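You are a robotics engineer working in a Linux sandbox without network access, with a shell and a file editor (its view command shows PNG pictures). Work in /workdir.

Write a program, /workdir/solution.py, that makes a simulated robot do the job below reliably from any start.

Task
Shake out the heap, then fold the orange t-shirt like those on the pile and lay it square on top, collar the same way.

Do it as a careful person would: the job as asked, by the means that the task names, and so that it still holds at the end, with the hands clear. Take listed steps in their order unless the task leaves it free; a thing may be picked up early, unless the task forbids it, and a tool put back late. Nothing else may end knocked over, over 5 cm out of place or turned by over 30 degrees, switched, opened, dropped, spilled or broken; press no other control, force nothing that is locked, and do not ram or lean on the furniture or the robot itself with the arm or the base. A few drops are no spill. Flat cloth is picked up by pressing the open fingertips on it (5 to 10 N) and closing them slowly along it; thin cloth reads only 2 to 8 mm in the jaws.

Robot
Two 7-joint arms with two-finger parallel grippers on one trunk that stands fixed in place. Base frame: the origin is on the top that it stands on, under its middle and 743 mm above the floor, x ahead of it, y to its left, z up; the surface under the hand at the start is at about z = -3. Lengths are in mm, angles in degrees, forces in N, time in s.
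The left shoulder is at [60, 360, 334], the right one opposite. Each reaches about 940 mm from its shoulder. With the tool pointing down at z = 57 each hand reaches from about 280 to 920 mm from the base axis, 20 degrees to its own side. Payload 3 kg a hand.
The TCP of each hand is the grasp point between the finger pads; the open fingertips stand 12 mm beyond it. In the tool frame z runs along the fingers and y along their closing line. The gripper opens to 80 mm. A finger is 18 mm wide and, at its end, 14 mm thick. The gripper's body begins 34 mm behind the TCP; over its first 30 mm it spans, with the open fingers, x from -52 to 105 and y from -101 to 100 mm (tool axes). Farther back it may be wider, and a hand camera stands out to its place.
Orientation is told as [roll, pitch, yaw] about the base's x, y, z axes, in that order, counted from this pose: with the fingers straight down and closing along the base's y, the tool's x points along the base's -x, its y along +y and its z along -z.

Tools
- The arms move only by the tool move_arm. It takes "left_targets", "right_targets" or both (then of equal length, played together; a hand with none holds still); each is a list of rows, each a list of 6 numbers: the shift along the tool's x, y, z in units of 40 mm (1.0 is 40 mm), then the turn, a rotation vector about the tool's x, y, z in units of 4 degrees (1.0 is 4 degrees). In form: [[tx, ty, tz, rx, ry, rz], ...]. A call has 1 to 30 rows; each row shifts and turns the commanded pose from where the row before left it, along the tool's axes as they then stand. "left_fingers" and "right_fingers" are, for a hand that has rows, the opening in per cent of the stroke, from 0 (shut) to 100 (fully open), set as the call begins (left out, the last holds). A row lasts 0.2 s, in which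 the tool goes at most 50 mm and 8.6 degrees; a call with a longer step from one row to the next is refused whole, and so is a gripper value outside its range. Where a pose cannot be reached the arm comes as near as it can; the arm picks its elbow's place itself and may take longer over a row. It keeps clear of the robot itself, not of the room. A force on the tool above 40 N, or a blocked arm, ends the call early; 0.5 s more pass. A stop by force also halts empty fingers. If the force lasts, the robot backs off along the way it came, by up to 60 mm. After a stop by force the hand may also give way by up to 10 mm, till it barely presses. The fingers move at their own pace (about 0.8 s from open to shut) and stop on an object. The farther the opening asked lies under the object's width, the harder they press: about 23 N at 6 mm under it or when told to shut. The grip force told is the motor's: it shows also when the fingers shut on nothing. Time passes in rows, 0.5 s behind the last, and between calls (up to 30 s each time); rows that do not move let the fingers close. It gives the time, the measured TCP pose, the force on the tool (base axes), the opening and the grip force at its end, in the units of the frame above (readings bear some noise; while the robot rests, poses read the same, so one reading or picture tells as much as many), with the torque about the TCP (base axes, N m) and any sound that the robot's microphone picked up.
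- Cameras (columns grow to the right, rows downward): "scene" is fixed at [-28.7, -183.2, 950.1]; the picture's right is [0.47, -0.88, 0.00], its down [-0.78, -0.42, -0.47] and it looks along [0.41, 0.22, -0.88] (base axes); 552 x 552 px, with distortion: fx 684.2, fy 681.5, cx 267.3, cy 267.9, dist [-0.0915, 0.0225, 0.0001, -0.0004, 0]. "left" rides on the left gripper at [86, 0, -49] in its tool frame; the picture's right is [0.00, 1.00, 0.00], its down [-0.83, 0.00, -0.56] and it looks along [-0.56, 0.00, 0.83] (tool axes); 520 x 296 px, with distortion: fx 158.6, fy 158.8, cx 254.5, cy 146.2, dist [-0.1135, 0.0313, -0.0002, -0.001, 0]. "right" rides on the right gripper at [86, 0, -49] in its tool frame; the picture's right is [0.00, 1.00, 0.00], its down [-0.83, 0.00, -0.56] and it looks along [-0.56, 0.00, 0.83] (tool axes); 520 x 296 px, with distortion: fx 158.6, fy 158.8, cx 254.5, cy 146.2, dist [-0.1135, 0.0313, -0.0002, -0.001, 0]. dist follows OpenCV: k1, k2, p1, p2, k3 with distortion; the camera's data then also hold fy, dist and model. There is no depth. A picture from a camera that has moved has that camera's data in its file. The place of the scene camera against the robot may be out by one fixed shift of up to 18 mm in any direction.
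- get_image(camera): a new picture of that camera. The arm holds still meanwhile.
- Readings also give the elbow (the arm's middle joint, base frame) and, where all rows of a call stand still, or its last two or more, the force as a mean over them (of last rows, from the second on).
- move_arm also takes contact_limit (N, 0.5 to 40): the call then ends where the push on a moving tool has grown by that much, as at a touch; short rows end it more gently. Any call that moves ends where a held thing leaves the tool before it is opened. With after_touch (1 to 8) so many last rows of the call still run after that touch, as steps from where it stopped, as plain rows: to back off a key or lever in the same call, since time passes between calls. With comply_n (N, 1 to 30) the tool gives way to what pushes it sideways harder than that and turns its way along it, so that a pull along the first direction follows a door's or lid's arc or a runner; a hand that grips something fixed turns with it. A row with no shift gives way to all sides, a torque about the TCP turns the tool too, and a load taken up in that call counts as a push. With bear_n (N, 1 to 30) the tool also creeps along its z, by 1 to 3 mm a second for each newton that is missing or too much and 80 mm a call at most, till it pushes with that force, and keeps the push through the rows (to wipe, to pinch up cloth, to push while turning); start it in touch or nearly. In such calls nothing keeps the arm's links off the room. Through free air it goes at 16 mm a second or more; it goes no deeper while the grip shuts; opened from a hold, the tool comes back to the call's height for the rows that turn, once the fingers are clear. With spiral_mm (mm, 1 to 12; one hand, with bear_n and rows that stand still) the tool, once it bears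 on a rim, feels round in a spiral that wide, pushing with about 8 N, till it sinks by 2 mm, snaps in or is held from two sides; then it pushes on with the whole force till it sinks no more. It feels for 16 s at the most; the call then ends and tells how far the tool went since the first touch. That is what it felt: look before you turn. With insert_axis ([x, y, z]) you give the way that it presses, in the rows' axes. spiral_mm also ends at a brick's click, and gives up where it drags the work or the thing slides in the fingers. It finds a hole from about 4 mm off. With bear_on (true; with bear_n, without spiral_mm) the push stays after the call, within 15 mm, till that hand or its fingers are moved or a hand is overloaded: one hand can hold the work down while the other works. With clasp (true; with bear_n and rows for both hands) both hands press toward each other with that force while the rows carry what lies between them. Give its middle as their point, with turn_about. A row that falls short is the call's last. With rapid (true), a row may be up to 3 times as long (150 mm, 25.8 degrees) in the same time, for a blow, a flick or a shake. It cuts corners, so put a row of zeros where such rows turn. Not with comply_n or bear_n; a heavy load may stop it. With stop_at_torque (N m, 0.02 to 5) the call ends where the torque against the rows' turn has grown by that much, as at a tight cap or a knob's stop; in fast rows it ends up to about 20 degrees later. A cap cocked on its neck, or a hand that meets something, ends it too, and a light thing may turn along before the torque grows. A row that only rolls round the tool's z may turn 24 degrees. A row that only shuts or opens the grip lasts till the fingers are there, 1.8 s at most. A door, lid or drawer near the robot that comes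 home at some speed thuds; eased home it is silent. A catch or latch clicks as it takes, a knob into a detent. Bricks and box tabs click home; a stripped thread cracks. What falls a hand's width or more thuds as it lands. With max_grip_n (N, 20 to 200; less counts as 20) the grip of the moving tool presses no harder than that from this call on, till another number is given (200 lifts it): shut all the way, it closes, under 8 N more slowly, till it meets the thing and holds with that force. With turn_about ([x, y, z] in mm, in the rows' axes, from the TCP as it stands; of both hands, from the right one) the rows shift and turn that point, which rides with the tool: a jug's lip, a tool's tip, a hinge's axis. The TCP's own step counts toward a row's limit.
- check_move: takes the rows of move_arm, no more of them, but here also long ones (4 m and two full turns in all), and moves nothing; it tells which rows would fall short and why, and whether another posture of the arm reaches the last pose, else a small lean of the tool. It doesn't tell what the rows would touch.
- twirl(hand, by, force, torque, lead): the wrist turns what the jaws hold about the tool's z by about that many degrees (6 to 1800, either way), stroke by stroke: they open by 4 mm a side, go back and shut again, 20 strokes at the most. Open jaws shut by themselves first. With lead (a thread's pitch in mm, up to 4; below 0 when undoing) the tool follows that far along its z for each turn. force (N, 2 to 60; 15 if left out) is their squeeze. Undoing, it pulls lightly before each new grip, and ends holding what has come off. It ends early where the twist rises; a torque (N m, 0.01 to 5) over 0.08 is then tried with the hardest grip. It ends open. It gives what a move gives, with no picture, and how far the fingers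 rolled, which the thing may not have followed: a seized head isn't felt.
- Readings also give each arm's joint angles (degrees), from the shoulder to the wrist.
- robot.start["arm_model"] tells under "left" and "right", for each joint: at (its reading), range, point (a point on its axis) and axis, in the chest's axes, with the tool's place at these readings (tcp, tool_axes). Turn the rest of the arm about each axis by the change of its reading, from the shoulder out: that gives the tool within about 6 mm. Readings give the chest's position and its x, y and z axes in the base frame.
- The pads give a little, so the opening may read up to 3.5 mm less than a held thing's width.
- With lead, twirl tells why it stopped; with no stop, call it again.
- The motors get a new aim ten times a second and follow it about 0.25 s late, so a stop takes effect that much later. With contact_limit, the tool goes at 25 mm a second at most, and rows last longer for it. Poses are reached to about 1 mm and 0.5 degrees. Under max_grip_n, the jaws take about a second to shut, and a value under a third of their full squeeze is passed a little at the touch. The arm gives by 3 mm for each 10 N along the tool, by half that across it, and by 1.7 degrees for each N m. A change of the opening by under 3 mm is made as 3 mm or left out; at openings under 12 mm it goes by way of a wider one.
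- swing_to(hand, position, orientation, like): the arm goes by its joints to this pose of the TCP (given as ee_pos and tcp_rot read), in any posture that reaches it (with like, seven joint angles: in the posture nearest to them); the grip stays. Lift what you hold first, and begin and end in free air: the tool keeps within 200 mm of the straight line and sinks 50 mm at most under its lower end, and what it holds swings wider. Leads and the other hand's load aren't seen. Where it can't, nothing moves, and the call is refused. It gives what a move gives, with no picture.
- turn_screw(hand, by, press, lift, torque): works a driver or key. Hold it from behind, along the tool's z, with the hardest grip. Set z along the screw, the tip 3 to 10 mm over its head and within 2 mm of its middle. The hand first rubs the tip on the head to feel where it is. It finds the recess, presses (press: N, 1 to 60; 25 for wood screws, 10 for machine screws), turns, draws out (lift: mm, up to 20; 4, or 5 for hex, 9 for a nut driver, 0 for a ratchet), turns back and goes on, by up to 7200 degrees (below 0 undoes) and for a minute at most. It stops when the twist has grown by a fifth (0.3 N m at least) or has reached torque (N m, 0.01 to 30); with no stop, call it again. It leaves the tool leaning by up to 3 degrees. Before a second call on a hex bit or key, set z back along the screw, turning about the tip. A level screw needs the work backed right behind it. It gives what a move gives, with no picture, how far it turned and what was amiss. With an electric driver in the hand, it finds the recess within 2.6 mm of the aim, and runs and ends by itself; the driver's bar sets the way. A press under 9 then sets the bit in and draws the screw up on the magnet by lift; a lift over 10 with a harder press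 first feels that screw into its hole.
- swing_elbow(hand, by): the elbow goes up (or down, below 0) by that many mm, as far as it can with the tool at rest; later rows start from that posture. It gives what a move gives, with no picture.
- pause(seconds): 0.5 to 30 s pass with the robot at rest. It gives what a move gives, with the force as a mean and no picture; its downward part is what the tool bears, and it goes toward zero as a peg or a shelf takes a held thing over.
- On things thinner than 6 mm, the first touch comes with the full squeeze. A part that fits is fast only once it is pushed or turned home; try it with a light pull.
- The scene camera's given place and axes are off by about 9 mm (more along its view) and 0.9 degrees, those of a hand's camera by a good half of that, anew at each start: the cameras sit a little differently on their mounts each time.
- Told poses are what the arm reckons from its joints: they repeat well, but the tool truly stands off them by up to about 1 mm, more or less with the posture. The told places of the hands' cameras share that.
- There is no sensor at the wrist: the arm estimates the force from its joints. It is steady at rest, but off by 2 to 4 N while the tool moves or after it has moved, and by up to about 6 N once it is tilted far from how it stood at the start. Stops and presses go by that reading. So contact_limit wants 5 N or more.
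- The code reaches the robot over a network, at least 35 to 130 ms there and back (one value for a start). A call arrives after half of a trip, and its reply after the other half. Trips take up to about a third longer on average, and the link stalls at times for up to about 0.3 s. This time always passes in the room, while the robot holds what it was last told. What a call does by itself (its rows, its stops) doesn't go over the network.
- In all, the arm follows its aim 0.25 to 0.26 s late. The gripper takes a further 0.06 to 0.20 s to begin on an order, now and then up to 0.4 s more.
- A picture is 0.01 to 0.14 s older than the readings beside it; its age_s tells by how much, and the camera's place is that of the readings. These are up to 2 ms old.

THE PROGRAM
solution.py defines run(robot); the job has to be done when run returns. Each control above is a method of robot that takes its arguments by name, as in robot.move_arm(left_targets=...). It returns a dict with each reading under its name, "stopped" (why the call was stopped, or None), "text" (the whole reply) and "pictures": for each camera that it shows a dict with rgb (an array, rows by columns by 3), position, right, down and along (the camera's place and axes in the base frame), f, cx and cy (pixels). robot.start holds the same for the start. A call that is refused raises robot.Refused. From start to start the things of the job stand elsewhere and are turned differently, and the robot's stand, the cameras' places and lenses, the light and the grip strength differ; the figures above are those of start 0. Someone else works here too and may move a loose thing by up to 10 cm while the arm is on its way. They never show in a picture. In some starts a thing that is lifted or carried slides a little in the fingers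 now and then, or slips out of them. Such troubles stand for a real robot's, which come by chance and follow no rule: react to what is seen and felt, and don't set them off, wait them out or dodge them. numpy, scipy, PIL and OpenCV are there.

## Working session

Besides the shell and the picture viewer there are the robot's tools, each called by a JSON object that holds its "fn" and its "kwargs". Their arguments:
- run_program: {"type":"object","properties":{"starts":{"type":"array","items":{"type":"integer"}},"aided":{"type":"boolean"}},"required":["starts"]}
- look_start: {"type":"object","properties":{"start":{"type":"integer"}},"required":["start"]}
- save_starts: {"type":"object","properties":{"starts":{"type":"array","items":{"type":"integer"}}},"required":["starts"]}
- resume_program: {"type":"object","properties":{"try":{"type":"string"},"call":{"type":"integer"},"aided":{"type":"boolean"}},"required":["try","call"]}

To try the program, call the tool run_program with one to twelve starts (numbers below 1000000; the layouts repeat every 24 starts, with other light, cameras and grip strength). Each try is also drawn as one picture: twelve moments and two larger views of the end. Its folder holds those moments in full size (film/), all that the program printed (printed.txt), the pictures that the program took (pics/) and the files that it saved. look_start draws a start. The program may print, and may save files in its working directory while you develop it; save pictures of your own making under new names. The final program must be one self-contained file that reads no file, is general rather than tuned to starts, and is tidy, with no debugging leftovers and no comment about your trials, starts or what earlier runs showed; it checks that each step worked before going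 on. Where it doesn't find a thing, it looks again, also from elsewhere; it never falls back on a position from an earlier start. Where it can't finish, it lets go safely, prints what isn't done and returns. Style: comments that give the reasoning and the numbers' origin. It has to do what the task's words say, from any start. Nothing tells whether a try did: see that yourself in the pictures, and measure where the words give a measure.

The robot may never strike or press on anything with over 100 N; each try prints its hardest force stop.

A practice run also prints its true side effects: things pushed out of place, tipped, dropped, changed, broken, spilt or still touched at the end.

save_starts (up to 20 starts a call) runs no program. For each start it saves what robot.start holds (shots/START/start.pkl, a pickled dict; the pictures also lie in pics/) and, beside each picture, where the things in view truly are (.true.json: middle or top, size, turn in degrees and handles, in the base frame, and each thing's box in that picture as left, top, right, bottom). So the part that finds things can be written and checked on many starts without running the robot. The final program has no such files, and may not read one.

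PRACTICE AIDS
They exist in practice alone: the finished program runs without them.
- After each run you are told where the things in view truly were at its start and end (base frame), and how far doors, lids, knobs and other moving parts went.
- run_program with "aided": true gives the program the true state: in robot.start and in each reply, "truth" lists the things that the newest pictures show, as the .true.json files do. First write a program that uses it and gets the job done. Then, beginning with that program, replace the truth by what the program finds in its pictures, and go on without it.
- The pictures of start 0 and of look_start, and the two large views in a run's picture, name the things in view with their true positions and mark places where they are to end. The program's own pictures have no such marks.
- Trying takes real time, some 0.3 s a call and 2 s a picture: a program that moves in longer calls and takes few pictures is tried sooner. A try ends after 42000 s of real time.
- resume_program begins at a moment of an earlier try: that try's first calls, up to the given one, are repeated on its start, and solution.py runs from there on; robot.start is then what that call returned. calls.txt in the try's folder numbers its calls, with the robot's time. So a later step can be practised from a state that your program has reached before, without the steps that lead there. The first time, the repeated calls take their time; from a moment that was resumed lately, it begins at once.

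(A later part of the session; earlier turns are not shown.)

{"fn": "run_program", "kwargs": {"starts": [4,15,16,17,23,5,6,9,19,21,13,3], "aided": true}}

```text
start 4: the program ran to its end; ended at 308 s after 131 calls; force stops 0; side effects: none; picture: runs/036_start4/film.png
truly, at the start (base frame, mm): orange t-shirt middle [207.0, -22.0, 33.0], its own corners (two of the hem, then the upper outer ends) [[260.0, 15.0, 0.0], [222.0, -43.0, 0.0], [106.0, -35.0, 2.0], [174.0, 8.0, -1.0]], the middle of its top edge [188.0, 2.0, 67.0], 17% lying open; folded orange t-shirt middle [592.0, 191.0, 29.0], turned 18.0 degrees; folded orange t-shirt middle [595.0, 201.0, 9.0], turned 15.0 degrees
truly, at the end (base frame, mm): orange t-shirt middle [207.0, -22.0, 33.0], its own corners (two of the hem, then the upper outer ends) [[260.0, 15.0, 0.0], [222.0, -43.0, 0.0], [106.0, -35.0, 2.0], [174.0, 8.0, -1.0]], the middle of its top edge [188.0, 2.0, 67.0], 17% lying open; folded orange t-shirt middle [592.0, 191.0, 29.0], turned 18.0 degrees; folded orange t-shirt middle [595.0, 201.0, 9.0], turned 15.0 degrees
pile(-0.7 -0.2 0.2) T19 E4 sh-22 <Taking the shirt up again: the left hand fell short of its a> sh-22 <Taking the shirt up again: the left hand fell short of its a> sh-22 <Taking the shirt up again: the left hand fell short of its a> sh-22 <Taking the shirt up again: the left hand fell short of its a> sh-22 <Taking the shirt up again: the left hand fell short of its a> sh-22 <Taking the shirt up again: the left hand fell short of its a> <Beginning anew: the shirt would not lie flat> <Not done: the shirt is not folded and on the pile>

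start 15: the program ran to its end; ended at 363 s after 170 calls; force stops 0; side effects: none; picture: runs/036_start15/film.png
truly, at the start (base frame, mm): orange t-shirt middle [200.0, 131.0, 32.0], its own corners (two of the hem, then the upper outer ends) [[155.0, 84.0, -2.0], [180.0, 148.0, -2.0], [295.0, 163.0, 1.0], [238.0, 108.0, -2.0]], the middle of its top edge [223.0, 111.0, 65.0], 17% lying open
truly, at the end (base frame, mm): orange t-shirt middle [199.0, 130.0, 31.0], its own corners (two of the hem, then the upper outer ends) [[155.0, 84.0, -2.0], [180.0, 148.0, -2.0], [296.0, 163.0, 1.0], [238.0, 108.0, -2.0]], the middle of its top edge [226.0, 110.0, 59.0], 17% lying open; folded orange t-shirt middle [-260.0, -53.0, 28.0], turned -124.0 degrees; folded orange t-shirt middle [-250.0, -62.0, 7.0], turned -127.0 degrees
pile(0.3 -3.1 -0.3) T38 E30 G27d fo47 fo2 sl15 fo20 sl-41 ca-31 dr54

start 16: the program ran to its end; ended at 303 s after 141 calls; force stops 0; side effects: none; picture: runs/036_start16/film.png
truly, at the start (base frame, mm): orange t-shirt middle [265.0, 100.0, 29.0], its own corners (two of the hem, then the upper outer ends) [[253.0, 36.0, -5.0], [239.0, 104.0, -5.0], [328.0, 179.0, -2.0], [309.0, 101.0, -5.0]], the middle of its top edge [296.0, 96.0, 62.0], 17% lying open
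truly, at the end (base frame, mm): orange t-shirt middle [265.0, 100.0, 29.0], its own corners (two of the hem, then the upper outer ends) [[253.0, 36.0, -5.0], [239.0, 104.0, -5.0], [328.0, 179.0, -2.0], [309.0, 101.0, -5.0]], the middle of its top edge [296.0, 96.0, 62.0], 17% lying open; folded orange t-shirt middle [-156.0, -139.0, 25.0], turned -144.0 degrees; folded orange t-shirt middle [-161.0, -156.0, 4.0], turned -147.0 degrees
pile(1.7 4.2 -0.0) T38 E32 G30d fo26 fo5 sl20 fo25 ca-36

start 17: the program ran to its end; ended at 309 s after 132 calls; force stops 0; side effects: none; picture: runs/036_start17/film.png
truly, at the start (base frame, mm): orange t-shirt middle [299.0, 53.0, 30.0], its own corners (two of the hem, then the upper outer ends) [[261.0, 1.0, -4.0], [277.0, 68.0, -4.0], [389.0, 99.0, -2.0], [340.0, 36.0, -5.0]], the middle of its top edge [325.0, 36.0, 63.0], 17% lying open
truly, at the end (base frame, mm): orange t-shirt middle [299.0, 53.0, 30.0], its own corners (two of the hem, then the upper outer ends) [[261.0, 1.0, -4.0], [277.0, 68.0, -4.0], [389.0, 99.0, -2.0], [340.0, 36.0, -5.0]], the middle of its top edge [325.0, 37.0, 63.0], 17% lying open; folded orange t-shirt middle [-200.0, -164.0, 26.0], turned -128.0 degrees; folded orange t-shirt middle [-190.0, -174.0, 5.0], turned -131.0 degrees
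pile(-0.1 -1.8 0.2) T40 E36 G39h fo31 fo1 sl22 fo28 ca-22

start 23: the program ran to its end; ended at 299 s after 138 calls; force stops 0; side effects: none; picture: runs/036_start23/film.png
truly, at the start (base frame, mm): orange t-shirt middle [167.0, 23.0, 33.0], its own corners (two of the hem, then the upper outer ends) [[230.0, 4.0, 0.0], [160.0, -2.0, -1.0], [95.0, 93.0, 2.0], [170.0, 67.0, -1.0]], the middle of its top edge [174.0, 53.0, 67.0], 17% lying open; folded orange t-shirt middle [332.0, -363.0, 29.0], turned -52.0 degrees; folded orange t-shirt middle [349.0, -368.0, 8.0], turned -55.0 degrees
truly, at the end (base frame, mm): orange t-shirt middle [165.0, 26.0, 32.0], its own corners (two of the hem, then the upper outer ends) [[230.0, 4.0, 0.0], [160.0, -2.0, -1.0], [94.0, 94.0, 2.0], [170.0, 67.0, -1.0]], the middle of its top edge [157.0, 71.0, 53.0], 17% lying open; folded orange t-shirt middle [332.0, -363.0, 29.0], turned -52.0 degrees; folded orange t-shirt middle [349.0, -368.0, 8.0], turned -55.0 degrees
pile(-1.3 0.4 0.0) T6 E21 G5d fo3 sl8 fo6 sl8 fo26 dr-73

start 5: the program ran to its end; ended at 650 s after 329 calls; force stops 0; side effects: none; picture: runs/036_start5/film.png
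truly, at the start (base frame, mm): orange t-shirt middle [223.0, 96.0, 33.0], its own corners (two of the hem, then the upper outer ends) [[202.0, 34.0, -1.0], [198.0, 104.0, -1.0], [296.0, 166.0, 1.0], [267.0, 92.0, -2.0]], the middle of its top edge [253.0, 88.0, 66.0], 17% lying open
truly, at the end (base frame, mm): orange t-shirt middle [225.0, 93.0, 30.0], its own corners (two of the hem, then the upper outer ends) [[202.0, 35.0, -1.0], [198.0, 104.0, -1.0], [297.0, 167.0, 2.0], [267.0, 92.0, -2.0]], the middle of its top edge [262.0, 75.0, 52.0], 18% lying open
pile(2.2 3.1 0.1) T38 E34 G25d fo57 fo-2 sl18 fo21 sl-41 sl-21 sl-21 sl-21 sl-21 <Not done: the folded shirt lies 436 mm off the pile's edges>

start 6: the program ran to its end; ended at 461 s after 237 calls; force stops 0; side effects: none; picture: runs/036_start6/film.png
truly, at the start (base frame, mm): orange t-shirt middle [199.0, -14.0, 28.0], its own corners (two of the hem, then the upper outer ends) [[227.0, 45.0, -5.0], [223.0, -24.0, -6.0], [118.0, -75.0, -3.0], [156.0, -4.0, -6.0]], the middle of its top edge [171.0, -2.0, 62.0], 17% lying open; folded orange t-shirt middle [583.0, 147.0, 24.0], turned 60.0 degrees; folded orange t-shirt middle [573.0, 155.0, 3.0], turned 57.0 degrees
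truly, at the end (base frame, mm): orange t-shirt middle [199.0, -13.0, 28.0], its own corners (two of the hem, then the upper outer ends) [[227.0, 45.0, -5.0], [223.0, -24.0, -6.0], [118.0, -75.0, -3.0], [156.0, -4.0, -6.0]], the middle of its top edge [171.0, 0.0, 61.0], 17% lying open; folded orange t-shirt middle [583.0, 147.0, 24.0], turned 60.0 degrees; folded orange t-shirt middle [573.0, 155.0, 3.0], turned 57.0 degrees
pile(-0.5 0.5 -0.3) T19 E-35 G-22d G-17h G-12s sl-4 fo-8 sl-14 fo-11 sl-4 fo5 ca-1

start 9: the program ran to its end; ended at 294 s after 134 calls; force stops 0; side effects: none; picture: runs/036_start9/film.png
truly, at the start (base frame, mm): orange t-shirt middle [162.0, -93.0, 30.0], its own corners (two of the hem, then the upper outer ends) [[152.0, -30.0, -4.0], [188.0, -89.0, -4.0], [130.0, -190.0, -2.0], [121.0, -110.0, -5.0]], the middle of its top edge [132.0, -100.0, 63.0], 17% lying open; folded orange t-shirt middle [338.0, 277.0, 26.0], turned 116.0 degrees; folded orange t-shirt middle [326.0, 279.0, 5.0], turned 114.0 degrees
truly, at the end (base frame, mm): orange t-shirt middle [162.0, -93.0, 29.0], its own corners (two of the hem, then the upper outer ends) [[152.0, -30.0, -4.0], [188.0, -89.0, -4.0], [130.0, -190.0, -2.0], [121.0, -110.0, -5.0]], the middle of its top edge [132.0, -100.0, 63.0], 17% lying open; folded orange t-shirt middle [338.0, 277.0, 26.0], turned 116.0 degrees; folded orange t-shirt middle [326.0, 279.0, 5.0], turned 114.0 degrees
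pile(1.1 0.2 -0.1) T20 E-1 G-8s fo4 sl5 fo17 sl-24 sl-18 sl-16 sl-15 <Beginning anew: a fold could not be made> <Not done: the shirt is not folded and on the pile>

start 19: the program ran to its end; ended at 341 s after 164 calls; force stops 1, the hardest at 40 N; side effects: none; picture: runs/036_start19/film.png
truly, at the start (base frame, mm): orange t-shirt middle [182.0, -45.0, 30.0], its own corners (two of the hem, then the upper outer ends) [[155.0, 14.0, -3.0], [206.0, -33.0, -3.0], [179.0, -146.0, -1.0], [148.0, -72.0, -4.0]], the middle of its top edge [156.0, -60.0, 64.0], 17% lying open; folded orange t-shirt middle [400.0, 371.0, 26.0], turned 62.0 degrees; folded orange t-shirt middle [395.0, 380.0, 6.0], turned 60.0 degrees
truly, at the end (base frame, mm): orange t-shirt middle [168.0, -50.0, 23.0], its own corners (two of the hem, then the upper outer ends) [[155.0, 14.0, -3.0], [206.0, -33.0, -3.0], [177.0, -150.0, -1.0], [148.0, -72.0, -4.0]], the middle of its top edge [73.0, -83.0, 26.0], 22% lying open; folded orange t-shirt middle [400.0, 371.0, 26.0], turned 62.0 degrees; folded orange t-shirt middle [395.0, 380.0, 6.0], turned 60.0 degrees
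pile(1.4 -0.7 0.1) T15 E-3 G-9s fo-6 sl6 fo17 sl-11 fo20 sl-49 ca-5

start 21: the program ran to its end; ended at 472 s after 235 calls; force stops 0; side effects: none; picture: runs/036_start21/film.png
truly, at the start (base frame, mm): orange t-shirt middle [191.0, -36.0, 30.0], its own corners (two of the hem, then the upper outer ends) [[160.0, 20.0, -4.0], [214.0, -23.0, -4.0], [194.0, -137.0, -1.0], [158.0, -66.0, -4.0]], the middle of its top edge [165.0, -53.0, 63.0], 17% lying open; folded orange t-shirt middle [301.0, 408.0, 26.0], turned 116.0 degrees; folded orange t-shirt middle [288.0, 404.0, 5.0], turned 113.0 degrees
truly, at the end (base frame, mm): orange t-shirt middle [191.0, -36.0, 29.0], its own corners (two of the hem, then the upper outer ends) [[160.0, 20.0, -4.0], [214.0, -23.0, -4.0], [194.0, -138.0, -1.0], [158.0, -66.0, -4.0]], the middle of its top edge [164.0, -50.0, 62.0], 17% lying open; folded orange t-shirt middle [301.0, 408.0, 26.0], turned 116.0 degrees; folded orange t-shirt middle [288.0, 404.0, 5.0], turned 113.0 degrees
pile(1.8 0.6 0.2) T35 E34 G12s fo18 sl16 fo23 sl15 fo24 sl-48 sl-21 sl-20 ca-34

start 13: the program ran to its end; ended at 347 s after 143 calls; force stops 0; side effects: none; picture: runs/036_start13/film.png
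truly, at the start (base frame, mm): orange t-shirt middle [227.0, 31.0, 35.0], its own corners (two of the hem, then the upper outer ends) [[246.0, 93.0, 1.0], [252.0, 24.0, 1.0], [156.0, -41.0, 4.0], [183.0, 35.0, 1.0]], the middle of its top edge [197.0, 39.0, 68.0], 17% lying open; folded orange t-shirt middle [652.0, 106.0, 31.0], turned 56.0 degrees; folded orange t-shirt middle [644.0, 117.0, 10.0], turned 53.0 degrees
truly, at the end (base frame, mm): orange t-shirt middle [227.0, 31.0, 35.0], its own corners (two of the hem, then the upper outer ends) [[246.0, 93.0, 1.0], [252.0, 24.0, 1.0], [156.0, -41.0, 4.0], [183.0, 35.0, 1.0]], the middle of its top edge [197.0, 39.0, 68.0], 17% lying open; folded orange t-shirt middle [652.0, 106.0, 31.0], turned 56.0 degrees; folded orange t-shirt middle [644.0, 117.0, 10.0], turned 53.0 degrees
pile(1.2 -1.2 -0.9) T20 E-11 G-23s G-13d G-12d G-12d G-12d G-12d <Beginning anew: the shirt would not lie flat> <Not done: the shirt is not folded and on the pile>

start 3: the program ran to its end; ended at 365 s after 167 calls; force stops 1, the hardest at 40 N; side effects: none; picture: runs/036_start3/film.png
truly, at the start (base frame, mm): orange t-shirt middle [258.0, 10.0, 27.0], its own corners (two of the hem, then the upper outer ends) [[305.0, 55.0, -6.0], [276.0, -8.0, -6.0], [161.0, -18.0, -4.0], [221.0, 35.0, -7.0]], the middle of its top edge [235.0, 31.0, 61.0], 17% lying open; folded orange t-shirt middle [677.0, 173.0, 23.0], turned 50.0 degrees; folded orange t-shirt middle [667.0, 183.0, 2.0], turned 48.0 degrees
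truly, at the end (base frame, mm): orange t-shirt middle [258.0, 11.0, 27.0], its own corners (two of the hem, then the upper outer ends) [[305.0, 55.0, -6.0], [276.0, -8.0, -6.0], [161.0, -18.0, -4.0], [221.0, 35.0, -7.0]], the middle of its top edge [236.0, 32.0, 60.0], 17% lying open; folded orange t-shirt middle [677.0, 173.0, 23.0], turned 50.0 degrees; folded orange t-shirt middle [667.0, 183.0, 2.0], turned 48.0 degrees
pile(0.7 2.1 -0.0) T37 E-2 G15h fo7 sl7 fo17 sl16 sl23 fo6 sl-49 ca-2
```

```bash
cd /workdir; for s in 19 3; do grep -h "force\|FAIL" runs/036_start$s/log.txt | cut -c1-330 | head -3; done; echo; grep -h -B3 "FAIL" runs/036_start4/log.txt | head -4 | cut -c1-1100; for s in 5 9 21 13; do echo == $s; grep -h "CHECK\|SWING" runs/036_start$s/log.txt | sed 's/^\[[0-9]*s\] //' | cut -c1-170 | tail -n 60 | awk 'NR%7==0'; done
```

```text
[185s] swing left [187.2 -16.8 124.  -11.    0.    0. ] 169.1 [44.6, -10.5, -0.9, 141.4, 5.5, 68.7, 33.4] stopped (right hand): the force on the tool passed its limit at 40 N (the readings are from after the stop); the commanded pose is now the measured one
[293s] swing right [189.5 153.2 126.   37.7  -9.   -5. ] 262.2 [61.8, 10.4, 3.0, 133.6, -11.0, 61.8, 42.8] stopped (left hand): the force on the tool passed its limit at 40 N (the readings are from after the stop); the commanded pose is now the measured one

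[146s] t=121.4 stretch>bear 1 None   l:[244.1, 164.2, 478.9, -141.6, -4.4, -2.2] F[0.1, -1.7, -1.5] w0.0 r:[15.6, -17.2, 478.9, 38.7, 10.0, -4.2] F[-0.6, 0.5, -0.1] w0.0
[148s] t=123.6 shake_and_lay>bear 8 None   l:[244.9, 164.6, 477.8, -141.5, -4.4, -2.0] F[0.6, -0.3, 0.0] w0.0 r:[15.3, -16.6, 477.7, 38.8, 9.5, -4.7] F[0.0, -0.9, 0.2] w0.0
[152s] t=128.2 shake_and_lay>bear 18 None   l:[460.9, -110.5, 132.8, -141.7, -4.9, -0.7] F[-0.4, -0.2, -0.2] w0.0 r:[237.4, -295.7, 124.5, 39.1, 37.6, 17.8] F[-0.5, -1.5, -0.8] w0.0
[152s] FAIL the left hand fell short of its aim {'left': array([ 524.4, -189.9,  105. , -141.7,   -2. ,   -0.1]), 'right': array([ 295. , -371.2,  105. ,   38.3,   29. ,   14.1])} t: 128.2 | left_ee_pos: [460.9, -110.5, 132.8] | left_tcp_rot: [-0.7, -4.9, -141.7] | left_contact_force: [-0.4, -0.2, -0.2] | left_ft_torque: [0.05, -0.03, -0.05] | left_gripper_width: 0.0 | left_grip_force: 7.9 | left_joint angles: [163.8, -89.7, -90.0, 105.4, -85.4, 87.5, -52.6] | left_elbow: [386.0, 369.1, 336.1] | left hand out of reach, approached as far as the arm can: row 14 (row 14: joint 1 at its end (1 is at the shoulder); short by 11.0 mm and 0.0 degrees) | right_ee_pos: [237.4, -295.7, 124.5] | right_tcp_rot: [17.8, 37.6, 39.1] | right_contact_force: [-0.5, -1.5, -0.8] | right_ft_torque: [0.33, -0.02, -0.26] | right_gripper_width: 0.0 | right_grip_force: 23.4 | right_joint angles: [21.2, -9.3, -4.6, 166.1, 3.2, 64.0, -18.6] | right_elbow: [90.0, -355.1, 659.0] | left joints allow a turn about the tool's z of: [150.0, -170.0] | right joints allow a turn about the tool's z of: [140.0, -190.0] | c
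== 5
CHECK left hand would fall short: row 20, 21, 22, 23 (row 20: the arm would meet the robot's body; short by 13.0 mm and 4.0 degrees; no clear posture reaches the last pos
CHECK left hand would fall short: row 19, 20, 21, 22, 23, 24, 25 (row 19: the arm would meet the robot's body; short by 57.0 mm and 14.0 degrees; another posture of the a
CHECK left hand would fall short: row 24, 25 (row 24: the arm would meet the robot's body; short by 5.0 mm and 2.0 degrees; no clear posture reaches the last pose from he
CHECK left hand would fall short: row 22, 23, 24, 25 (row 22: the arm would meet the other arm; short by 25.0 mm and 15.0 degrees; no clear posture reaches the last pose 
CHECK left hand would fall short: row 18, 19, 20, 21, 22, 23 (row 18: the arm would meet the robot's body; short by 36.0 mm and 23.0 degrees; another posture of the arm r
CHECK left hand would fall short: row 22, 23 (row 22: the arm would meet the other arm; short by 76.0 mm and 13.0 degrees; no clear posture reaches the last pose from her
CHECK left hand would fall short: row 16, 17, 18, 19, 20, 21, 22, 23, 24, 25 (row 16: the arm would meet the robot's body; short by 23.0 mm and 3.0 degrees; another postu
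CHECK left hand would fall short: row 16, 17, 18, 19, 20, 22 (row 16: the arm would meet the other arm; short by 28.0 mm and 5.0 degrees; no clear posture reaches the las
== 9
== 21
CHECK left hand would fall short: row 15, 16, 17, 18 (row 15: the arm would meet the robot's body; short by 18.0 mm and 2.0 degrees; another posture of the arm reaches th
CHECK left hand would fall short: row 12, 15, 16, 17, 18, 19, 20, 21, 22, 23, 24, 25 (row 12: the arm would meet the other arm; short by 33.0 mm and 17.0 degrees; another
CHECK left hand would fall short: row 15, 16, 17, 18, 19, 20 (row 15: the arm would meet the robot's body; short by 6.0 mm and 2.0 degrees; another posture of the arm rea
CHECK left hand would fall short: row 17 (row 17: the arm would meet the robot's body; short by 40.0 mm and 1.0 degrees; another posture of the arm reaches the last pose)
CHECK left hand would fall short: row 16, 17, 18, 19, 20, 21, 22, 23, 24, 25 (row 16: the arm would meet the robot's body; short by 20.0 mm and 2.0 degrees; another postu
CHECK left hand would fall short: row 18 (row 18: the arm would meet the robot's body; short by 72.0 mm and 3.0 degrees; another posture of the arm reaches the last pose)
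== 13
```

```bash
cd /workdir && for s in 19 3; do grep -h -B7 -A4 "passed its limit" runs/036_start$s/log.txt | cut -c1-230 ; echo; done; grep -h -B22 "FAIL" runs/036_start4/log.txt | head -20 | cut -c1-260
```

```text
[175s] t=157.5 release>rise 4 None   l:[246.9, 81.9, 149.6, -12.2, 17.7, -12.9] F[-2.0, -1.1, -1.3] w23.9 r:[543.4, -58.5, 151.2, 169.2, 0.0, 15.3] F[-2.4, 0.5, -2.4] w23.9
[176s] swing left [421.2 191.5 430.    0.   20.    0. ] 159.7 [27.9, -16.8, -5.9, 120.0, 5.8, 95.3, 22.1] None
[179s] swing right [421.2 -88.5 430.    0.   20.    0. ] 164.2 [38.3, -8.8, -5.7, 112.1, 9.6, 93.5, 31.9] None
[181s] t=165.6 view>stay 1 80   l:[421.4, 191.5, 429.7, 0.0, 20.0, 0.0] F[-1.0, -2.0, -1.2] w79.6 r:[421.0, -87.9, 430.0, 0.2, 19.9, -0.2] F[-1.6, -1.0, -1.9] w80.0
[181s] SEE (array([0.3, 0. ]), -0.058296806484236185) flaw 2.0890375722419776
[181s] FOLD [569.9 -39.8 169. ] -30.62389286838667 fingl@0=-31 piler@0=-11 fingr@0=-9
[183s] eased 0 [] ['left', 'right'] [0. 4. 0.] mastL@3=16 arms@4=21 fingr@0=27
[185s] swing left [187.2 -16.8 124.  -11.    0.    0. ] 169.1 [44.6, -10.5, -0.9, 141.4, 5.5, 68.7, 33.4] stopped (right hand): the force on the tool passed its limit at 40 N (the readings are from after the stop); the commanded p
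[185s] SWING right [501.3 -77.9 124.  169.    0.    0. ] it found no way there; nothing moved
[187s] swing left [187.2 -16.8 124.  -11.    0.    0. ] 171.0 [55.6, -0.4, 15.8, 156.9, 0.0, 23.4, 60.6] None
[190s] swing right [501.3 -77.9 124.  169.    0.    0. ] 175.7 [30.3, 15.8, 2.2, 132.8, -1.2, 31.4, -135.7] None
[190s] READY 6 ['left', 'right'] mastL@3=16 arms@4=21 fingr@0=27

[285s] swing left [454.5 177.3 430.    0.   20.    0. ] 251.6 [26.2, -10.5, -4.4, 113.6, 6.5, 95.3, 21.5] None
[288s] swing right [ 454.5 -102.7  430.     0.    20.     0. ] 255.2 [29.7, -4.9, -0.8, 107.8, 9.3, 94.7, 28.0] None
[288s] t=256.0 view>stay 1 80   l:[454.6, 176.9, 429.5, -0.1, 19.9, 0.1] F[0.3, 0.3, 1.8] w79.8 r:[454.7, -102.9, 430.0, -0.3, 19.8, -0.1] F[-0.7, 0.4, 0.4] w80.0
[288s] SEE (array([ 0.2, -0. ]), 0.013123070083736366) flaw 0.7552775684607695
[288s] FOLD [ 526.2 -138.9 -232.3] 6.011563564118177 pilel@5=6 jointL@0=24 farl@6=25
[288s] eased 0 [] ['left', 'right'] [0. 0. 0.] pilel@5=6 jointL@0=24 farl@6=25
[291s] swing left [ 331.   261.2  126.  -142.3  -14.    -6. ] 260.5 [27.4, -12.6, -10.9, 167.4, 8.7, 38.3, -133.6] None
[293s] swing right [189.5 153.2 126.   37.7  -9.   -5. ] 262.2 [61.8, 10.4, 3.0, 133.6, -11.0, 61.8, 42.8] stopped (left hand): the force on the tool passed its limit at 40 N (the readings are from after the stop); the commanded p
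[294s] swing right [189.5 153.2 126.   37.7  -9.   -5. ] 262.9 [61.7, 10.5, 3.0, 133.4, -10.9, 62.0, 42.7] stopped (left hand): the arm was blocked (arm near the other arm); the commanded pose is now the measured one
[294s] SWING right [189.5 153.2 126.   37.7  -9.   -5. ] it found no way there; nothing moved
[296s] swing right [ 400. -480.  400.    0.    0.    0.] 266.0 [-18.9, -36.1, -0.5, 142.7, -0.1, 73.3, -19.2] None
[298s] swing right [189.5 153.2 126.   37.7  -9.   -5. ] 269.8 [87.6, 15.8, -10.5, 133.9, -14.9, 27.8, 53.2] None

[91s] t=82.2 stretch>bear 5 None   l:[424.2, -394.0, 386.5, -28.9, -33.2, -87.7] F[3.3, 1.6, -2.2] w0.0 r:[-16.8, -137.9, 387.1, 151.2, 10.4, 80.0] F[1.3, -0.3, 1.5] w0.0
[92s] t=83.0 stretch>bear 1 None   l:[433.0, -397.6, 386.8, -29.0, -33.1, -87.6] F[3.6, 0.6, -3.1] w0.0 r:[-24.5, -133.5, 386.8, 151.3, 10.0, 80.2] F[1.8, -0.7, 0.1] w0.0
[92s] t=83.8 stretch>bear 1 None   l:[439.0, -401.6, 386.8, -29.5, -33.1, -87.6] F[2.2, 2.5, -3.0] w0.0 r:[-31.5, -130.8, 387.1, 151.8, 10.0, 80.2] F[1.9, -0.6, 0.0] w0.0
[94s] t=85.9 shake_and_lay>bear 8 None   l:[440.1, -401.5, 386.8, -29.2, -33.4, -87.1] F[3.6, 1.7, -3.1] w0.0 r:[-31.8, -129.8, 387.0, 151.3, 10.2, 79.7] F[1.2, -1.0, 2.0] w0.0
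[98s] t=90.9 shake_and_lay>bear 22 None   l:[618.4, -89.4, 28.0, -30.1, 0.3, -0.1] F[0.4, -1.1, 0.4] w0.0 r:[149.6, 181.7, 105.0, 144.8, -3.8, -1.4] F[-2.0, -0.1, 1.4] w0.0
[99s] t=92.5 shake_and_lay>release 5 40   l:[632.1, -69.1, 34.5, -30.1, -0.1, 0.1] F[0.8, -2.2, -0.3] w40.0 r:[160.7, 203.7, 105.1, 143.5, -5.5, -0.1] F[-1.2, -0.7, 1.1] w40.0
[101s] t=93.9 release>rise 4 None   l:[632.0, -68.1, 150.0, -30.1, -0.2, 0.1] F[-0.1, -1.3, 0.3] w40.0 r:[161.5, 203.2, 150.6, 143.5, -5.5, -0.2] F[-0.9, -0.9, -0.3] w40.0
[102s] swing left [374.9  57.6 430.    0.   20.    0. ] 96.2 [44.4, -12.5, -5.9, 116.4, 11.2, 91.8, 37.9] None
[105s] swing right [ 374.9 -222.4  430.     0.    20.     0. ] 99.6 [25.6, -26.6, -5.1, 128.8, 5.1, 96.3, 21.2] None
[106s] t=100.8 view>stay 1 80   l:[374.7, 57.5, 429.7, 0.2, 20.1, 0.0] F[0.9, -1.1, -1.4] w80.0 r:[375.3, -222.6, 429.7, 0.0, 19.9, 0.2] F[-1.7, -1.7, 0.1] w80.0
[107s] LIE [350.4 -10.7 200.7 219.2  65.8] 0.6266521324144373 123291 True
[125s] PLANS 40 [-21.5 -22.9 -23.4 -33.7 -34.  -34.5]
[129s] eased -8 [] ['left', 'right'] [24.6 12.8 20. ] mastL@0=11 jointR@0=13 jointL@0=14
[135s] swing left [131.   54.  124.  -93.6   3.5  -0.2] 109.0 [73.3, -11.6, 4.2, 169.2, 0.1, 26.1, -16.2] None
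[137s] swing right [ 230.  -204.   124.   101.5   31.5    6.3] 111.1 [34.3, -13.9, 21.4, 169.1, -16.8, 51.7, -32.2] None
[138s] READY -22 ['left', 'right'] mastL@0=11 jointR@0=13 jointL@0=14
[139s] t=112.5 pinch><lambda> 1 40   l:[130.7, 54.2, 104.9, -93.7, 3.2, -0.1] F[0.6, -2.0, -0.3] w51.0 r:[230.2, -204.6, 105.0, 101.2, 31.6, 6.5] F[0.1, -0.2, 0.2] w55.0
[140s] t=115.0 shake_and_lay>pinch 1 0 {'max_grip_n': 20}  l:[130.6, 54.2, 104.6, -93.7, 3.2, -0.1] F[0.5, -2.0, -0.3] w0.0 r:[230.1, -204.6, 104.7, 101.2, 31.6, 6.5] F[0.1, -0.2, 0.2] w0.0
[145s] t=120.7 shake_and_lay>bear 22 None   l:[238.2, 158.9, 479.1, -142.0, -2.3, -1.1] F[0.8, -0.8, 0.4] w0.0 r:[20.9, -13.2, 479.3, 39.8, 6.0, -3.6] F[0.4, 0.7, 0.4] w0.0
[146s] t=121.4 stretch>bear 1 None   l:[244.1, 164.2, 478.9, -141.6, -4.4, -2.2] F[0.1, -1.7, -1.5] w0.0 r:[15.6, -17.2, 478.9, 38.7, 10.0, -4.2] F[-0.6, 0.5, -0.1] w0.0
```

```bash
cd /workdir && for s in 5 21; do echo == $s;  grep -v "^\[[0-9]*s\] t=" runs/036_start$s/log.txt | sed -n '/PRINT/,$p' | grep -m3 -B3 CHECK | cut -c1-1300; done; grep -h "FOLD\|SLID\|eased" runs/036_start9/log.txt | tail -12 | cut -c1-200;  grep -h "FLAT" runs/036_start13/log.txt runs/036_start6/log.txt| cut -c1-200
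```

```text
== 5
[327s] eased 0 [] ['right', 'left'] [1.3 1.1 1.4] pilel@7=0 jointL@0=15 mastL@8=15
[334s] swing left [302.6 208.9 130.   44.1  36.5  -4.8] 297.9 [58.8, -14.0, -44.8, 167.3, 36.2, 43.7, 30.8] None
[338s] swing right [197.6  64.  130.   54.3  -5.9  -5. ] 304.1 [78.6, 4.3, -6.6, 150.3, -16.7, 22.0, 33.5] None
[339s] CHECK left hand would fall short: row 19, 20, 21, 22, 23, 24, 25, 26 (row 19: the arm would meet the robot's body; short by 71.0 mm and 12.0 degrees; no clear posture reaches the last pose from here; it does with the tool turned by [5.0, -5.0, -13.0] degrees about the base axes) {'right': [[198.0, 64.0, 20.0, 54.0, -6.0, -5.0], [214.0, 52.0, 42.0, 54.0, -9.0, -5.0], [303.0, -12.0, 184.0, 54.0, -9.0, -0.0], [319.0, -24.0, 316.0, 54.0, -9.0, -0.0], [101.0, -138.0, 432.0, 42.0, -10.0, -12.0], [-90.0, -274.0, 374.0, 49.0, -3.0, -6.0], [-191.0, -189.0, 192.0, 51.0, -10.0, -7.0], [-243.0, -146.0, 141.0, 50.0, -9.0, -5.0], [-296.0, -101.0, 68.0, 50.0, -9.0, -15.0], [-315.0, -85.0, 68.0, 50.0, -9.0, -15.0]], 'left': [[303.0, 209.0, 20.0, 44.0, 36.0, -5.0], [319.0, 197.0, 42.0, 52.0, 13.0, 9.0], [408.0, 133.0, 184.0, 54.0, 9.0, 1.0], [424.0, 121.0, 316.0, 54.0, 9.0, 0.0], [231.0, -14.0, 432.0, 44.0, 9.0, 1.0], [25.0, -137.0, 374.0, 52.0, 8.0, 9.0], [-76.0, -52.0, 192.0, 53.0, -1.0, 47.0], [-128.0, -9.0, 141.0, 50.0, 6.0, 68.0], [-128.0, -9.0, 231.0, 48.0, 3.0, 63.0], [-128.0, -9.0, 231.0, 48.0, 3.0, 63.0]]}
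[340s] eased -31 [] ['right', 'left'] [21.2 13.1 19. ] pilel@7=-8 piler@8=12 mastL@7=17
[341s] swing left [302.6 208.9 130.   32.4  37.3  -4. ] 305.6 [57.1, -9.2, -41.4, 162.8, 31.8, 51.1, 25.0] None
[342s] swing right [197.6  64.  130.   54.5   7.   -4.9] 306.7 [76.4, 7.5, -3.8, 142.0, -3.0, 38.9, 20.5] None
[342s] CHECK left hand would fall short: row 22, 23, 24, 25, 26, 27 (row 22: the arm would meet the robot's body; short by 27.0 mm and 9.0 degrees; another posture of the arm reaches the last pose) {'right': [[198.0, 64.0, 20.0, 54.0, 7.0, -5.0], [214.0, 52.0, 42.0, 55.0, -5.0, 3.0], [303.0, -12.0, 184.0, 54.0, -9.0, 0.0], [319.0, -24.0, 316.0, 54.0, -9.0, -0.0], [101.0, -138.0, 432.0, 41.0, -9.0, -17.0], [-90.0, -274.0, 374.0, 48.0, -3.0, -15.0], [-191.0, -189.0, 192.0, 49.0, -9.0, -14.0], [-243.0, -146.0, 141.0, 50.0, -7.0, -5.0], [-296.0, -101.0, 68.0, 50.0, -12.0, -19.0], [-315.0, -85.0, 68.0, 49.0, -7.0, -15.0]], 'left': [[303.0, 209.0, 20.0, 32.0, 37.0, -4.0], [319.0, 197.0, 42.0, 50.0, 18.0, 16.0], [408.0, 133.0, 184.0, 54.0, 9.0, 1.0], [424.0, 121.0, 316.0, 54.0, 9.0, 0.0], [231.0, -14.0, 432.0, 44.0, 9.0, 1.0], [25.0, -137.0, 374.0, 65.0, 14.0, 20.0], [-76.0, -52.0, 192.0, 62.0, -5.0, 59.0], [-128.0, -9.0, 141.0, 36.0, -1.0, 72.0], [-128.0, -9.0, 231.0, 27.0, -5.0, 81.0], [-128.0, -9.0, 231.0, 31.0, -5.0, 80.0]]}
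[343s] eased -3 [] ['right', 'left'] [4.1 5.9 6.7] pilel@7=-2 mastL@7=10 mastR@0=15
[344s] swing left [302.6 208.9 130.   42.9  35.4  -4.8] 308.0 [55.4, -13.6, -40.3, 167.2, 35.8, 43.7, 30.8] None
[344s] swing right [197.6  64.  130.   54.3  -6.   -5. ] 309.2 [78.0, 4.4, -5.9, 150.2, -16.4, 22.2, 33.4] None
[345s] CHECK left hand would fall short: row 21, 22, 23, 24, 25, 26 (row 21: the arm would meet the robot's body; short by 38.0 mm and 6.0 degrees; another posture of the arm reaches the last pose) {'right': [[198.0, 64.0, 20.0, 54.0, -6.0, -5.0], [214.0, 52.0, 42.0, 54.0, -9.0, -5.0], [303.0, -12.0, 184.0, 54.0, -9.0, -0.0], [319.0, -24.0, 316.0, 54.0, -9.0, -0.0], [100.0, -134.0, 435.0, 50.0, -7.0, -5.0], [-113.0, -251.0, 375.0, 52.0, -10.0, -2.0], [-217.0, -170.0, 192.0, 52.0, -10.0, 0.0], [-264.0, -133.0, 152.0, 52.0, -9.0, -5.0], [-325.0, -85.0, 68.0, 52.0, -9.0, -15.0], [-344.0, -70.0, 68.0, 52.0, -9.0, -15.0]], 'left': [[303.0, 209.0, 20.0, 43.0, 35.0, -5.0], [319.0, 197.0, 42.0, 53.0, 13.0, 9.0], [408.0, 133.0, 184.0, 54.0, 9.0, 1.0], [424.0, 121.0, 316.0, 54.0, 9.0, 0.0], [213.0, 4.0, 435.0, 51.0, 7.0, 2.0], [-2.0, -110.0, 375.0, 54.0, -2.0, 34.0], [-106.0, -29.0, 192.0, 54.0, 0.0, 67.0], [-153.0, 8.0, 152.0, 47.0, 14.0, 77.0], [-153.0, 8.0, 242.0, 45.0, 7.0, 78.0], [-153.0, 8.0, 242.0, 46.0, 4.0, 74.0]]}
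== 21
[284s] eased -9 [] ['left', 'right'] [5.  9.7 2.9] selfL@5=-1 arms@5=10 farr@9=15
[286s] swing left [465.7 191.6 130.  -60.9  -9.3  -5. ] 282.6 [4.1, 3.9, 17.9, 150.7, 22.6, 23.2, -60.1] None
[288s] swing right [552.7  35.1 130.  119.1  -9.1   5. ] 285.3 [30.7, 31.1, 6.7, 105.7, 8.3, 47.4, -88.7] None
[288s] CHECK left hand would fall short: row 15, 16, 17, 18 (row 15: the arm would meet the robot's body; short by 18.0 mm and 2.0 degrees; another posture of the arm reaches the last pose) {'left': [[466.0, 192.0, 20.0, -61.0, -9.0, -5.0], [448.0, 182.0, 42.0, -61.0, -10.0, -6.0], [352.0, 128.0, 184.0, -61.0, -10.0, -2.0], [335.0, 119.0, 316.0, -62.0, -12.0, -6.0], [331.0, 274.0, 316.0, -99.0, -14.0, -17.0], [115.0, 415.0, 316.0, -71.0, -25.0, -39.0], [233.0, 474.0, 192.0, -67.0, -15.0, -29.0], [327.0, 520.0, 92.0, -65.0, -14.0, -16.0], [356.0, 534.0, 68.0, -64.0, -11.0, -19.0], [379.0, 545.0, 68.0, -64.0, -10.0, -17.0]], 'right': [[553.0, 35.0, 20.0, 119.0, -9.0, 5.0], [535.0, 25.0, 42.0, 119.0, -9.0, 5.0], [439.0, -28.0, 184.0, 119.0, -10.0, 0.0], [422.0, -38.0, 316.0, 119.0, -11.0, 1.0], [315.0, 96.0, 316.0, 86.0, -14.0, 2.0], [194.0, 255.0, 316.0, 120.0, -17.0, 6.0], [312.0, 313.0, 192.0, 118.0, -15.0, 0.0], [406.0, 359.0, 92.0, 117.0, -14.0, -1.0], [435.0, 374.0, 68.0, 116.0, -14.0, -6.0], [458.0, 385.0, 68.0, 116.0, -14.0, -13.0]]}
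[289s] eased -31 [] ['left', 'right'] [20.7 29.6 17.1] piler@9=-4 selfL@5=0 arms@5=13
[290s] CHECK left hand would fall short: row 15, 16, 17 (row 15: the arm would meet the robot's body; short by 17.0 mm and 4.0 degrees; another posture of the arm reaches the last pose) {'left': [[466.0, 192.0, 20.0, -61.0, -9.0, -5.0], [448.0, 182.0, 42.0, -61.0, -9.0, -6.0], [352.0, 128.0, 184.0, -62.0, -8.0, -3.0], [335.0, 119.0, 316.0, -64.0, -13.0, -2.0], [331.0, 274.0, 316.0, -120.0, -1.0, -14.0], [115.0, 415.0, 316.0, -73.0, -47.0, -53.0], [233.0, 474.0, 192.0, -70.0, -11.0, -43.0], [327.0, 520.0, 92.0, -65.0, -10.0, -16.0], [356.0, 534.0, 68.0, -64.0, -11.0, -19.0], [379.0, 545.0, 68.0, -64.0, -10.0, -17.0]], 'right': [[553.0, 35.0, 20.0, 119.0, -9.0, 5.0], [535.0, 25.0, 42.0, 119.0, -9.0, 5.0], [439.0, -28.0, 184.0, 119.0, -10.0, 0.0], [422.0, -38.0, 316.0, 119.0, -11.0, 1.0], [315.0, 96.0, 316.0, 86.0, -19.0, 2.0], [194.0, 255.0, 316.0, 119.0, -51.0, 21.0], [312.0, 313.0, 192.0, 111.0, -18.0, 5.0], [406.0, 359.0, 92.0, 114.0, -16.0, -3.0], [435.0, 374.0, 68.0, 111.0, -25.0, -9.0], [458.0, 385.0, 68.0, 126.0, -30.0, -20.0]]}
--
[292s] eased -11 [ 56.8  -9.6 -30.5  86.6   0.    0.   50. ] ['left', 'right'] [14.  19.6 36.3] selfL@5=2 arms@5=14 farr@9=14
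[293s] eased -7 [] ['left', 'right'] [1.5 8.3 6.9] selfL@5=2 arms@5=14 farr@9=15
[298s] swing right [552.7  35.1 130.  -60.9   9.1  -5. ] 293.6 [31.3, 31.1, 5.9, 105.5, 9.0, 47.6, 90.7] None
[299s] CHECK left hand would fall short: row 16, 17, 18, 19, 20, 21, 22, 23, 24, 25 (row 16: the arm would meet the robot's body; short by 62.0 mm and 5.0 degrees; another posture of the arm reaches the last pose) {'left': [[466.0, 192.0, 20.0, -61.0, -9.0, -5.0], [448.0, 182.0, 42.0, -61.0, -9.0, -6.0], [352.0, 128.0, 184.0, -61.0, -10.0, -2.0], [335.0, 119.0, 316.0, -62.0, -12.0, -5.0], [327.0, 268.0, 403.0, -97.0, -14.0, -14.0], [115.0, 415.0, 359.0, -76.0, -20.0, -29.0], [233.0, 474.0, 192.0, -67.0, -15.0, -29.0], [327.0, 520.0, 92.0, -65.0, -12.0, -15.0], [356.0, 534.0, 68.0, -64.0, -10.0, -19.0], [379.0, 545.0, 68.0, -64.0, -10.0, -17.0]], 'right': [[553.0, 35.0, 20.0, -61.0, 9.0, -5.0], [535.0, 25.0, 42.0, -61.0, 9.0, -5.0], [439.0, -28.0, 184.0, -61.0, 10.0, -0.0], [422.0, -38.0, 316.0, -61.0, 11.0, -1.0], [319.0, 89.0, 403.0, -93.0, 13.0, -3.0], [194.0, 255.0, 359.0, -63.0, 21.0, -7.0], [312.0, 313.0, 192.0, -63.0, 16.0, -2.0], [406.0, 359.0, 92.0, -64.0, 16.0, -1.0], [435.0, 374.0, 68.0, -66.0, 23.0, -2.0], [458.0, 385.0, 68.0, -66.0, 26.0, 5.0]]}
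[231s] FOLD [ 154.5  -26.4 -357.6] -49.28274661111712 fingr@0=-49 arms@6=-44 fingl@0=-37
[234s] eased 0 [] ['left', 'right'] [0. 0. 0.] fingl@0=2 piler@0=16 jointR@3=22
[244s] SLID (array([-37.3, -34.3]), -6.1084669441630695)
[249s] FOLD [119.  -62.3  -3.7] -17.819969177246094 arms@6=-18 mastL@6=-17 fingl@0=-11
[252s] eased 0 [] ['left', 'right'] [0. 0. 0.] jointR@0=22 fingl@0=37 nearr@4=44
[264s] SLID (array([ 0.1, -3.5]), -2.373592120919511)
[269s] FOLD [ 119.3  -65.9 -366.1] -15.780349731445312 mastL@6=-16 fingl@0=-15 arms@6=-15
[271s] eased 0 [] ['left', 'right'] [0. 0. 0.] jointR@4=21 arms@4=37 fingl@0=37
[288s] SLID (array([-5. , -3.8]), -3.055864147732791)
[293s] FOLD [114.1 -69.2  -9.1] -14.074630737304688 arms@6=-14 mastL@6=-14 fingl@0=-12
[297s] eased 0 [] ['left', 'right'] [0. 0. 0.] jointR@0=21 arms@0=37 nearr@0=42
[317s] SLID (array([-1.5,  1.5]), 1.0341763253082377)
[165s] FLAT False flaw 1.5579113193706435 [-11.4 -39. ]
[204s] FLAT False flaw 2.2613641523256547 [-11.4 -67.4]
[244s] FLAT False flaw 1.624673829199755 [-11.4 -70.8]
[282s] FLAT False flaw 1.168663137482156 [-11.4 -67.9]
[317s] FLAT False flaw 2.477514265419927 [-11.4 -65. ]
[194s] FLAT False flaw 1.7311130716992977 [-34.9 -11.4]
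[239s] FLAT False flaw 1.3210034155474852 [-14.2 -22.2]
[279s] FLAT False flaw 1.1333588173509614 [-13.6  -8.7]
```

```bash
cd /workdir && cat > /tmp/p.py <<'E'
import sys; sys.path.insert(0,'/workdir/dev')
from ed import *
sub(B,"from scipy.spatial import cKDTree\n","from scipy.sparse import csgraph\n")
sub(A,'''EMPTY_JAWS = 1.2                          # cloth reads 2 mm or more
''','''EMPTY_JAWS = 1.2                          # cloth reads 2 mm or more


def swung_aside(hand, at):
    """A pose a little higher and farther round the shoulder, away from the other arm."""
    shoulder, turn = SHOULDER[hand][:2], 22 * SIDE[hand]
    return pose(Frame(shoulder, turn).to_base(at[:2] - shoulder), max(at[2], 180), at[3] + turn, *at[4:])


def swing_costs(hand, stops):
    """The costs of a hand's swings between its stops, as [from, to, the other hand's stop].

    The robot's own way round an obstacle grazes it, so swings that pass near anything are dear.
    """
    own, shoulder = stops[hand], SHOULDER[hand][:2]
    polar = np.column_stack([norm(own[:, :2] - shoulder), bearing(hand, own), own[:, 2:]])
    ways = polar[:, None, None] + np.linspace(0, 1, 16)[:, None] * (polar - polar[:, None])[:, :, None]
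    ways[..., :2] = shoulder + ways[..., :1] * heading(ways[..., 1])
    shape, slack = arm_shape(hand, ways[:, :, None])
    _, from_mast, _ = own_clearances(shape, slack)
    room = np.minimum(gap(shape, arm_shape(OTHER[hand], stops[OTHER[hand]][:, None])[0]), from_mast + 30)
    lengths = norm(np.diff(ways, axis=2)).sum(-1, keepdims=True)
    return np.minimum(lengths / 20, 1) + (lengths + 1) / 1000 * (1 + (np.maximum(70 - room, 0) / 12) ** 4).mean(-1)
''')
between(A,"    def swing_past_mast(",None,'''    def travel(self, goals):
        """Swing the empty hands to these poses, one at a time and well clear of each other."""
        stops = {}
        for hand in HANDS:
            ends = self.pose(hand), unwound(hand, goals.get(hand, PARKED[hand]))[0]
            stops[hand] = np.array([*ends, *(swung_aside(hand, end) for end in ends), PARKED[hand], IN_GAP[hand]])
        # A state is 6 times the left hand's stop plus the right one's: they go from 0 to 7.
        costs = (np.einsum("acb,bd->abcd", swing_costs("left", stops), np.eye(6))
                 + np.einsum("bda,ac->abcd", swing_costs("right", stops), np.eye(6))).reshape(36, 36)
        state, refusals = 0, 0
        while state != 7:
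            following = csgraph.dijkstra(costs.T.copy(), indices=7, return_predecessors=True)[1][state]
            hand, stop = ("left", following // 6) if following % 6 == state % 6 else ("right", following % 6)
            if norm(self.pose(hand) - stops[hand][stop]) < 5 or self.swing(hand, stops[hand][stop]):
                state = following
            elif (refusals := refusals + 1) > 2:
                raise Trouble("the arms are in each other's way")
            else:
                costs[state, following] = 0

    def raise_elbows(self, hands):
        """An elbow that has drifted to the side would drift on, and run into the mast or a joint's end."""
        for hand in hands:
            if self.reading[hand + "_elbow"][2] < elbow_and_wrist(hand, self.pose(hand))[0][2] - 4:
                log('ELBOW', hand, self.reading[hand + '_joint angles'], self.reading[hand + '_elbow'], elbow_and_wrist(hand, self.pose(hand))[0], self.pose(hand))
                with contextlib.suppress(self.robot.Refused):
                    self.reading = self.robot.swing_elbow(hand=hand, by=300)
                log('elbow', self.reading['t'], self.reading[hand + '_joint angles'], self.reading[hand + '_elbow'], self.pose(hand), self.reading['stopped'])

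''')
sub(A,'''        return not self.reading["stopped"]
''','''        if self.reading["stopped"]:
            raise Trouble(self.reading["stopped"])
        return True
''')
sub(P,"(0, 1, 180, 250), (0, -9, -9, 0)","(0, 1, 170, 270), (0, -13, -13, 0)")
sub(J,'''        ways = part(ways, slice(HANGING, None))
''','''        self.arms.raise_elbows(ways)
        ways = part(ways, slice(HANGING, None))
''')
sub(J,"frame.place).max() > -10):","frame.place).max() > -14 - 8 * nearly_flat):")
sub(J,"        for _ in range(4):\n            cloth, frame = self.see(shape, frame)","        for tries in range(4):\n            cloth, frame = self.see(shape, frame)")
sub(J,"frame.place) > -14 and self.get_ready(plans, -40)","frame.place) > -14 - 8 * tries and self.get_ready(plans, -50)")
sub(J,"    def line_up(self, packet):","    def line_up(self, packet, wanted):")
sub(J,"places), 10)","places), wanted)")
sub(J,"reach - 30 - abs(","reach - wanted - 20 - abs(")
sub(J,"        for _ in range(5):\n            if self.room.floor","        for tries in range(1, 6):\n            if self.room.floor")
sub(J,"self.line_up(packet)","self.line_up(packet, tries * AMPLE)")
sub('/workdir/dev/hook.py',"w{r[h+'_gripper_width']}\"","w{r[h+'_gripper_width']} J{np.int32(r[h+'_joint angles'][:4])}\"")
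sub('/workdir/dev/fake.py',"    def swing_to(","    def swing_elbow(s,hand,by): return s.r\n    def swing_to(")
sub('/workdir/dev/simhook.py',"OUT.append('<'+' '.join(map(str,a))[:60]+'>')","OUT.append('<'+' '.join(map(str,a)).split(':')[-1][:30]+'>')")
import pickle,numpy as np
L=pickle.load(open('/workdir/dev/lay.pkl','rb'))
for n,v in {4:(592,191,108),6:(583,147,150),9:(338,277,206),19:(400,371,152),21:(301,408,206),13:(652,106,146),3:(677,173,140)}.items():
    L[n]=(L[n][0],L[n][1],np.array(v[:2],float),v[2])
pickle.dump(L,open('/workdir/dev/lay.pkl','wb'))
E
python3 /tmp/p.py; bash dev/build.sh dev/hook.py; export OMP_NUM_THREADS=1 OPENBLAS_NUM_THREADS=1; python3 dev/sim.py 4 5 9 13 21 2; grep -h "swing\|READY" /tmp/f_start5/log.txt | tail -32 | cut -c1-70
```

```text
4 14s T19 E4 G3s fo16 sl1 fo15 sl6 fo10 ca-2
5 17s T38 E35 G27d fo42 fo15 fo-8 sl-41 ca-22 dr19
9 12s T14 E-2 G-6s fo13 sl-10 fo2 fo-27 sl-36 ca-5
13 14s T25 E-11 G-25s fo-11 sl-2 fo9 sl-1 fo2 ca-2
21 14s T35 E34 G12s fo18 sl16 fo22 sl15 fo25 sl-48 ca-13
2 12s T40 E38 G25d fo23 fo4 sl18 fo25 sl-43 dr-51
[10s] swing right [138.4 155.2 124.   43.1   0.   -5. ] 87.2 [36.4, 12
[10s] READY 15 ['left', 'right'] arms@0=15 jointL@2=22 nearl@2=23
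[10s] swing left [466.8 308.  430.    0.   20.    0. ] 100.8 [-3.7, -2
[10s] swing right [466.8  28.  430.    0.   20.    0. ] 100.8 [36.4, 1
[10s] swing left [457.8 539.5 180.  -24.9 -11.8  -5. ] 101.6 [-3.7, -2
[10s] swing right [617.7 246.  124.  116.6 -17.9  -7. ] 101.6 [36.4, 1
[10s] swing left [496.1 377.4 124.  -46.9 -11.8  -5. ] 101.6 [-3.7, -2
[10s] READY -8 ['right', 'left'] farr@0=9 jointR@0=9 mastL@6=16
[10s] swing right [ 368.3 -175.   180.   111.1   -6.1   -5.9] 117.0 [3
[10s] swing right [ 400. -480.  400.    0.    0.    0.] 117.0 [36.4, 1
[10s] swing left [381.8  86.  280.    0.   17.    0. ] 117.0 [-3.7, -2
[10s] swing right [  50. -150.  480.   87.    0.    0.] 117.8 [36.4, 1
[10s] swing right [-279.  -65.  280.  180.   17.    0.] 117.8 [36.4, 1
[10s] swing left [400. 480. 400.   0.   0.   0.] 117.8 [-3.7, -29.8, 0
[11s] swing right [  50. -150.  480.   87.    0.    0.] 118.6 [36.4, 1
[11s] swing right [ 400. -480.  400.    0.    0.    0.] 118.6 [36.4, 1
[11s] swing left [ 323.    93.6  122.  -136.9    0.     0. ] 118.6 [-3
[11s] READY -41 ['left'] jointL@0=61 nearl@0=84 mastL@0=153
[11s] swing left [448.7  11.6 280.    0.   17.    0. ] 137.4 [-3.7, -2
[11s] swing right [  50. -150.  480.   87.    0.    0.] 138.2 [36.4, 1
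[11s] swing right [-279.  -65.  280.  180.   17.    0.] 138.2 [36.4, 1
[11s] swing left [400. 480. 400.   0.   0.   0.] 138.2 [-3.7, -29.8, 0
[17s] swing right [  50. -150.  480.   87.    0.    0.] 139.0 [36.4, 1
[17s] swing left [339.2 154.8 128.   54.   11.8  -5. ] 139.0 [-3.7, -2
[17s] swing right [234.   10.  128.   54.  -11.8  -5. ] 139.0 [36.4, 1
[17s] READY -22 ['right', 'left'] pilel@7=-8 mastL@7=14 jointR@5=15
[17s] swing left [  20.2  -53.7  228.7 -285.7    4.5   68.4] 194.4 [-3
[17s] swing left [400. 480. 400.   0.   0.   0.] 194.4 [-3.7, -29.8, 0
[17s] swing right [-229.5 -101.1  280.   180.    17.     0. ] 194.4 [3
[17s] swing right [-250.5  -28.8  170.    48.9    0.    -5. ] 195.2 [3
[17s] READY 19 ['right'] fingr@0=-99 mastR@3=19 piler@10=96
[17s] swing right [-279.  -65.  280.  180.   17.    0.] 216.8 [36.4, 1
```

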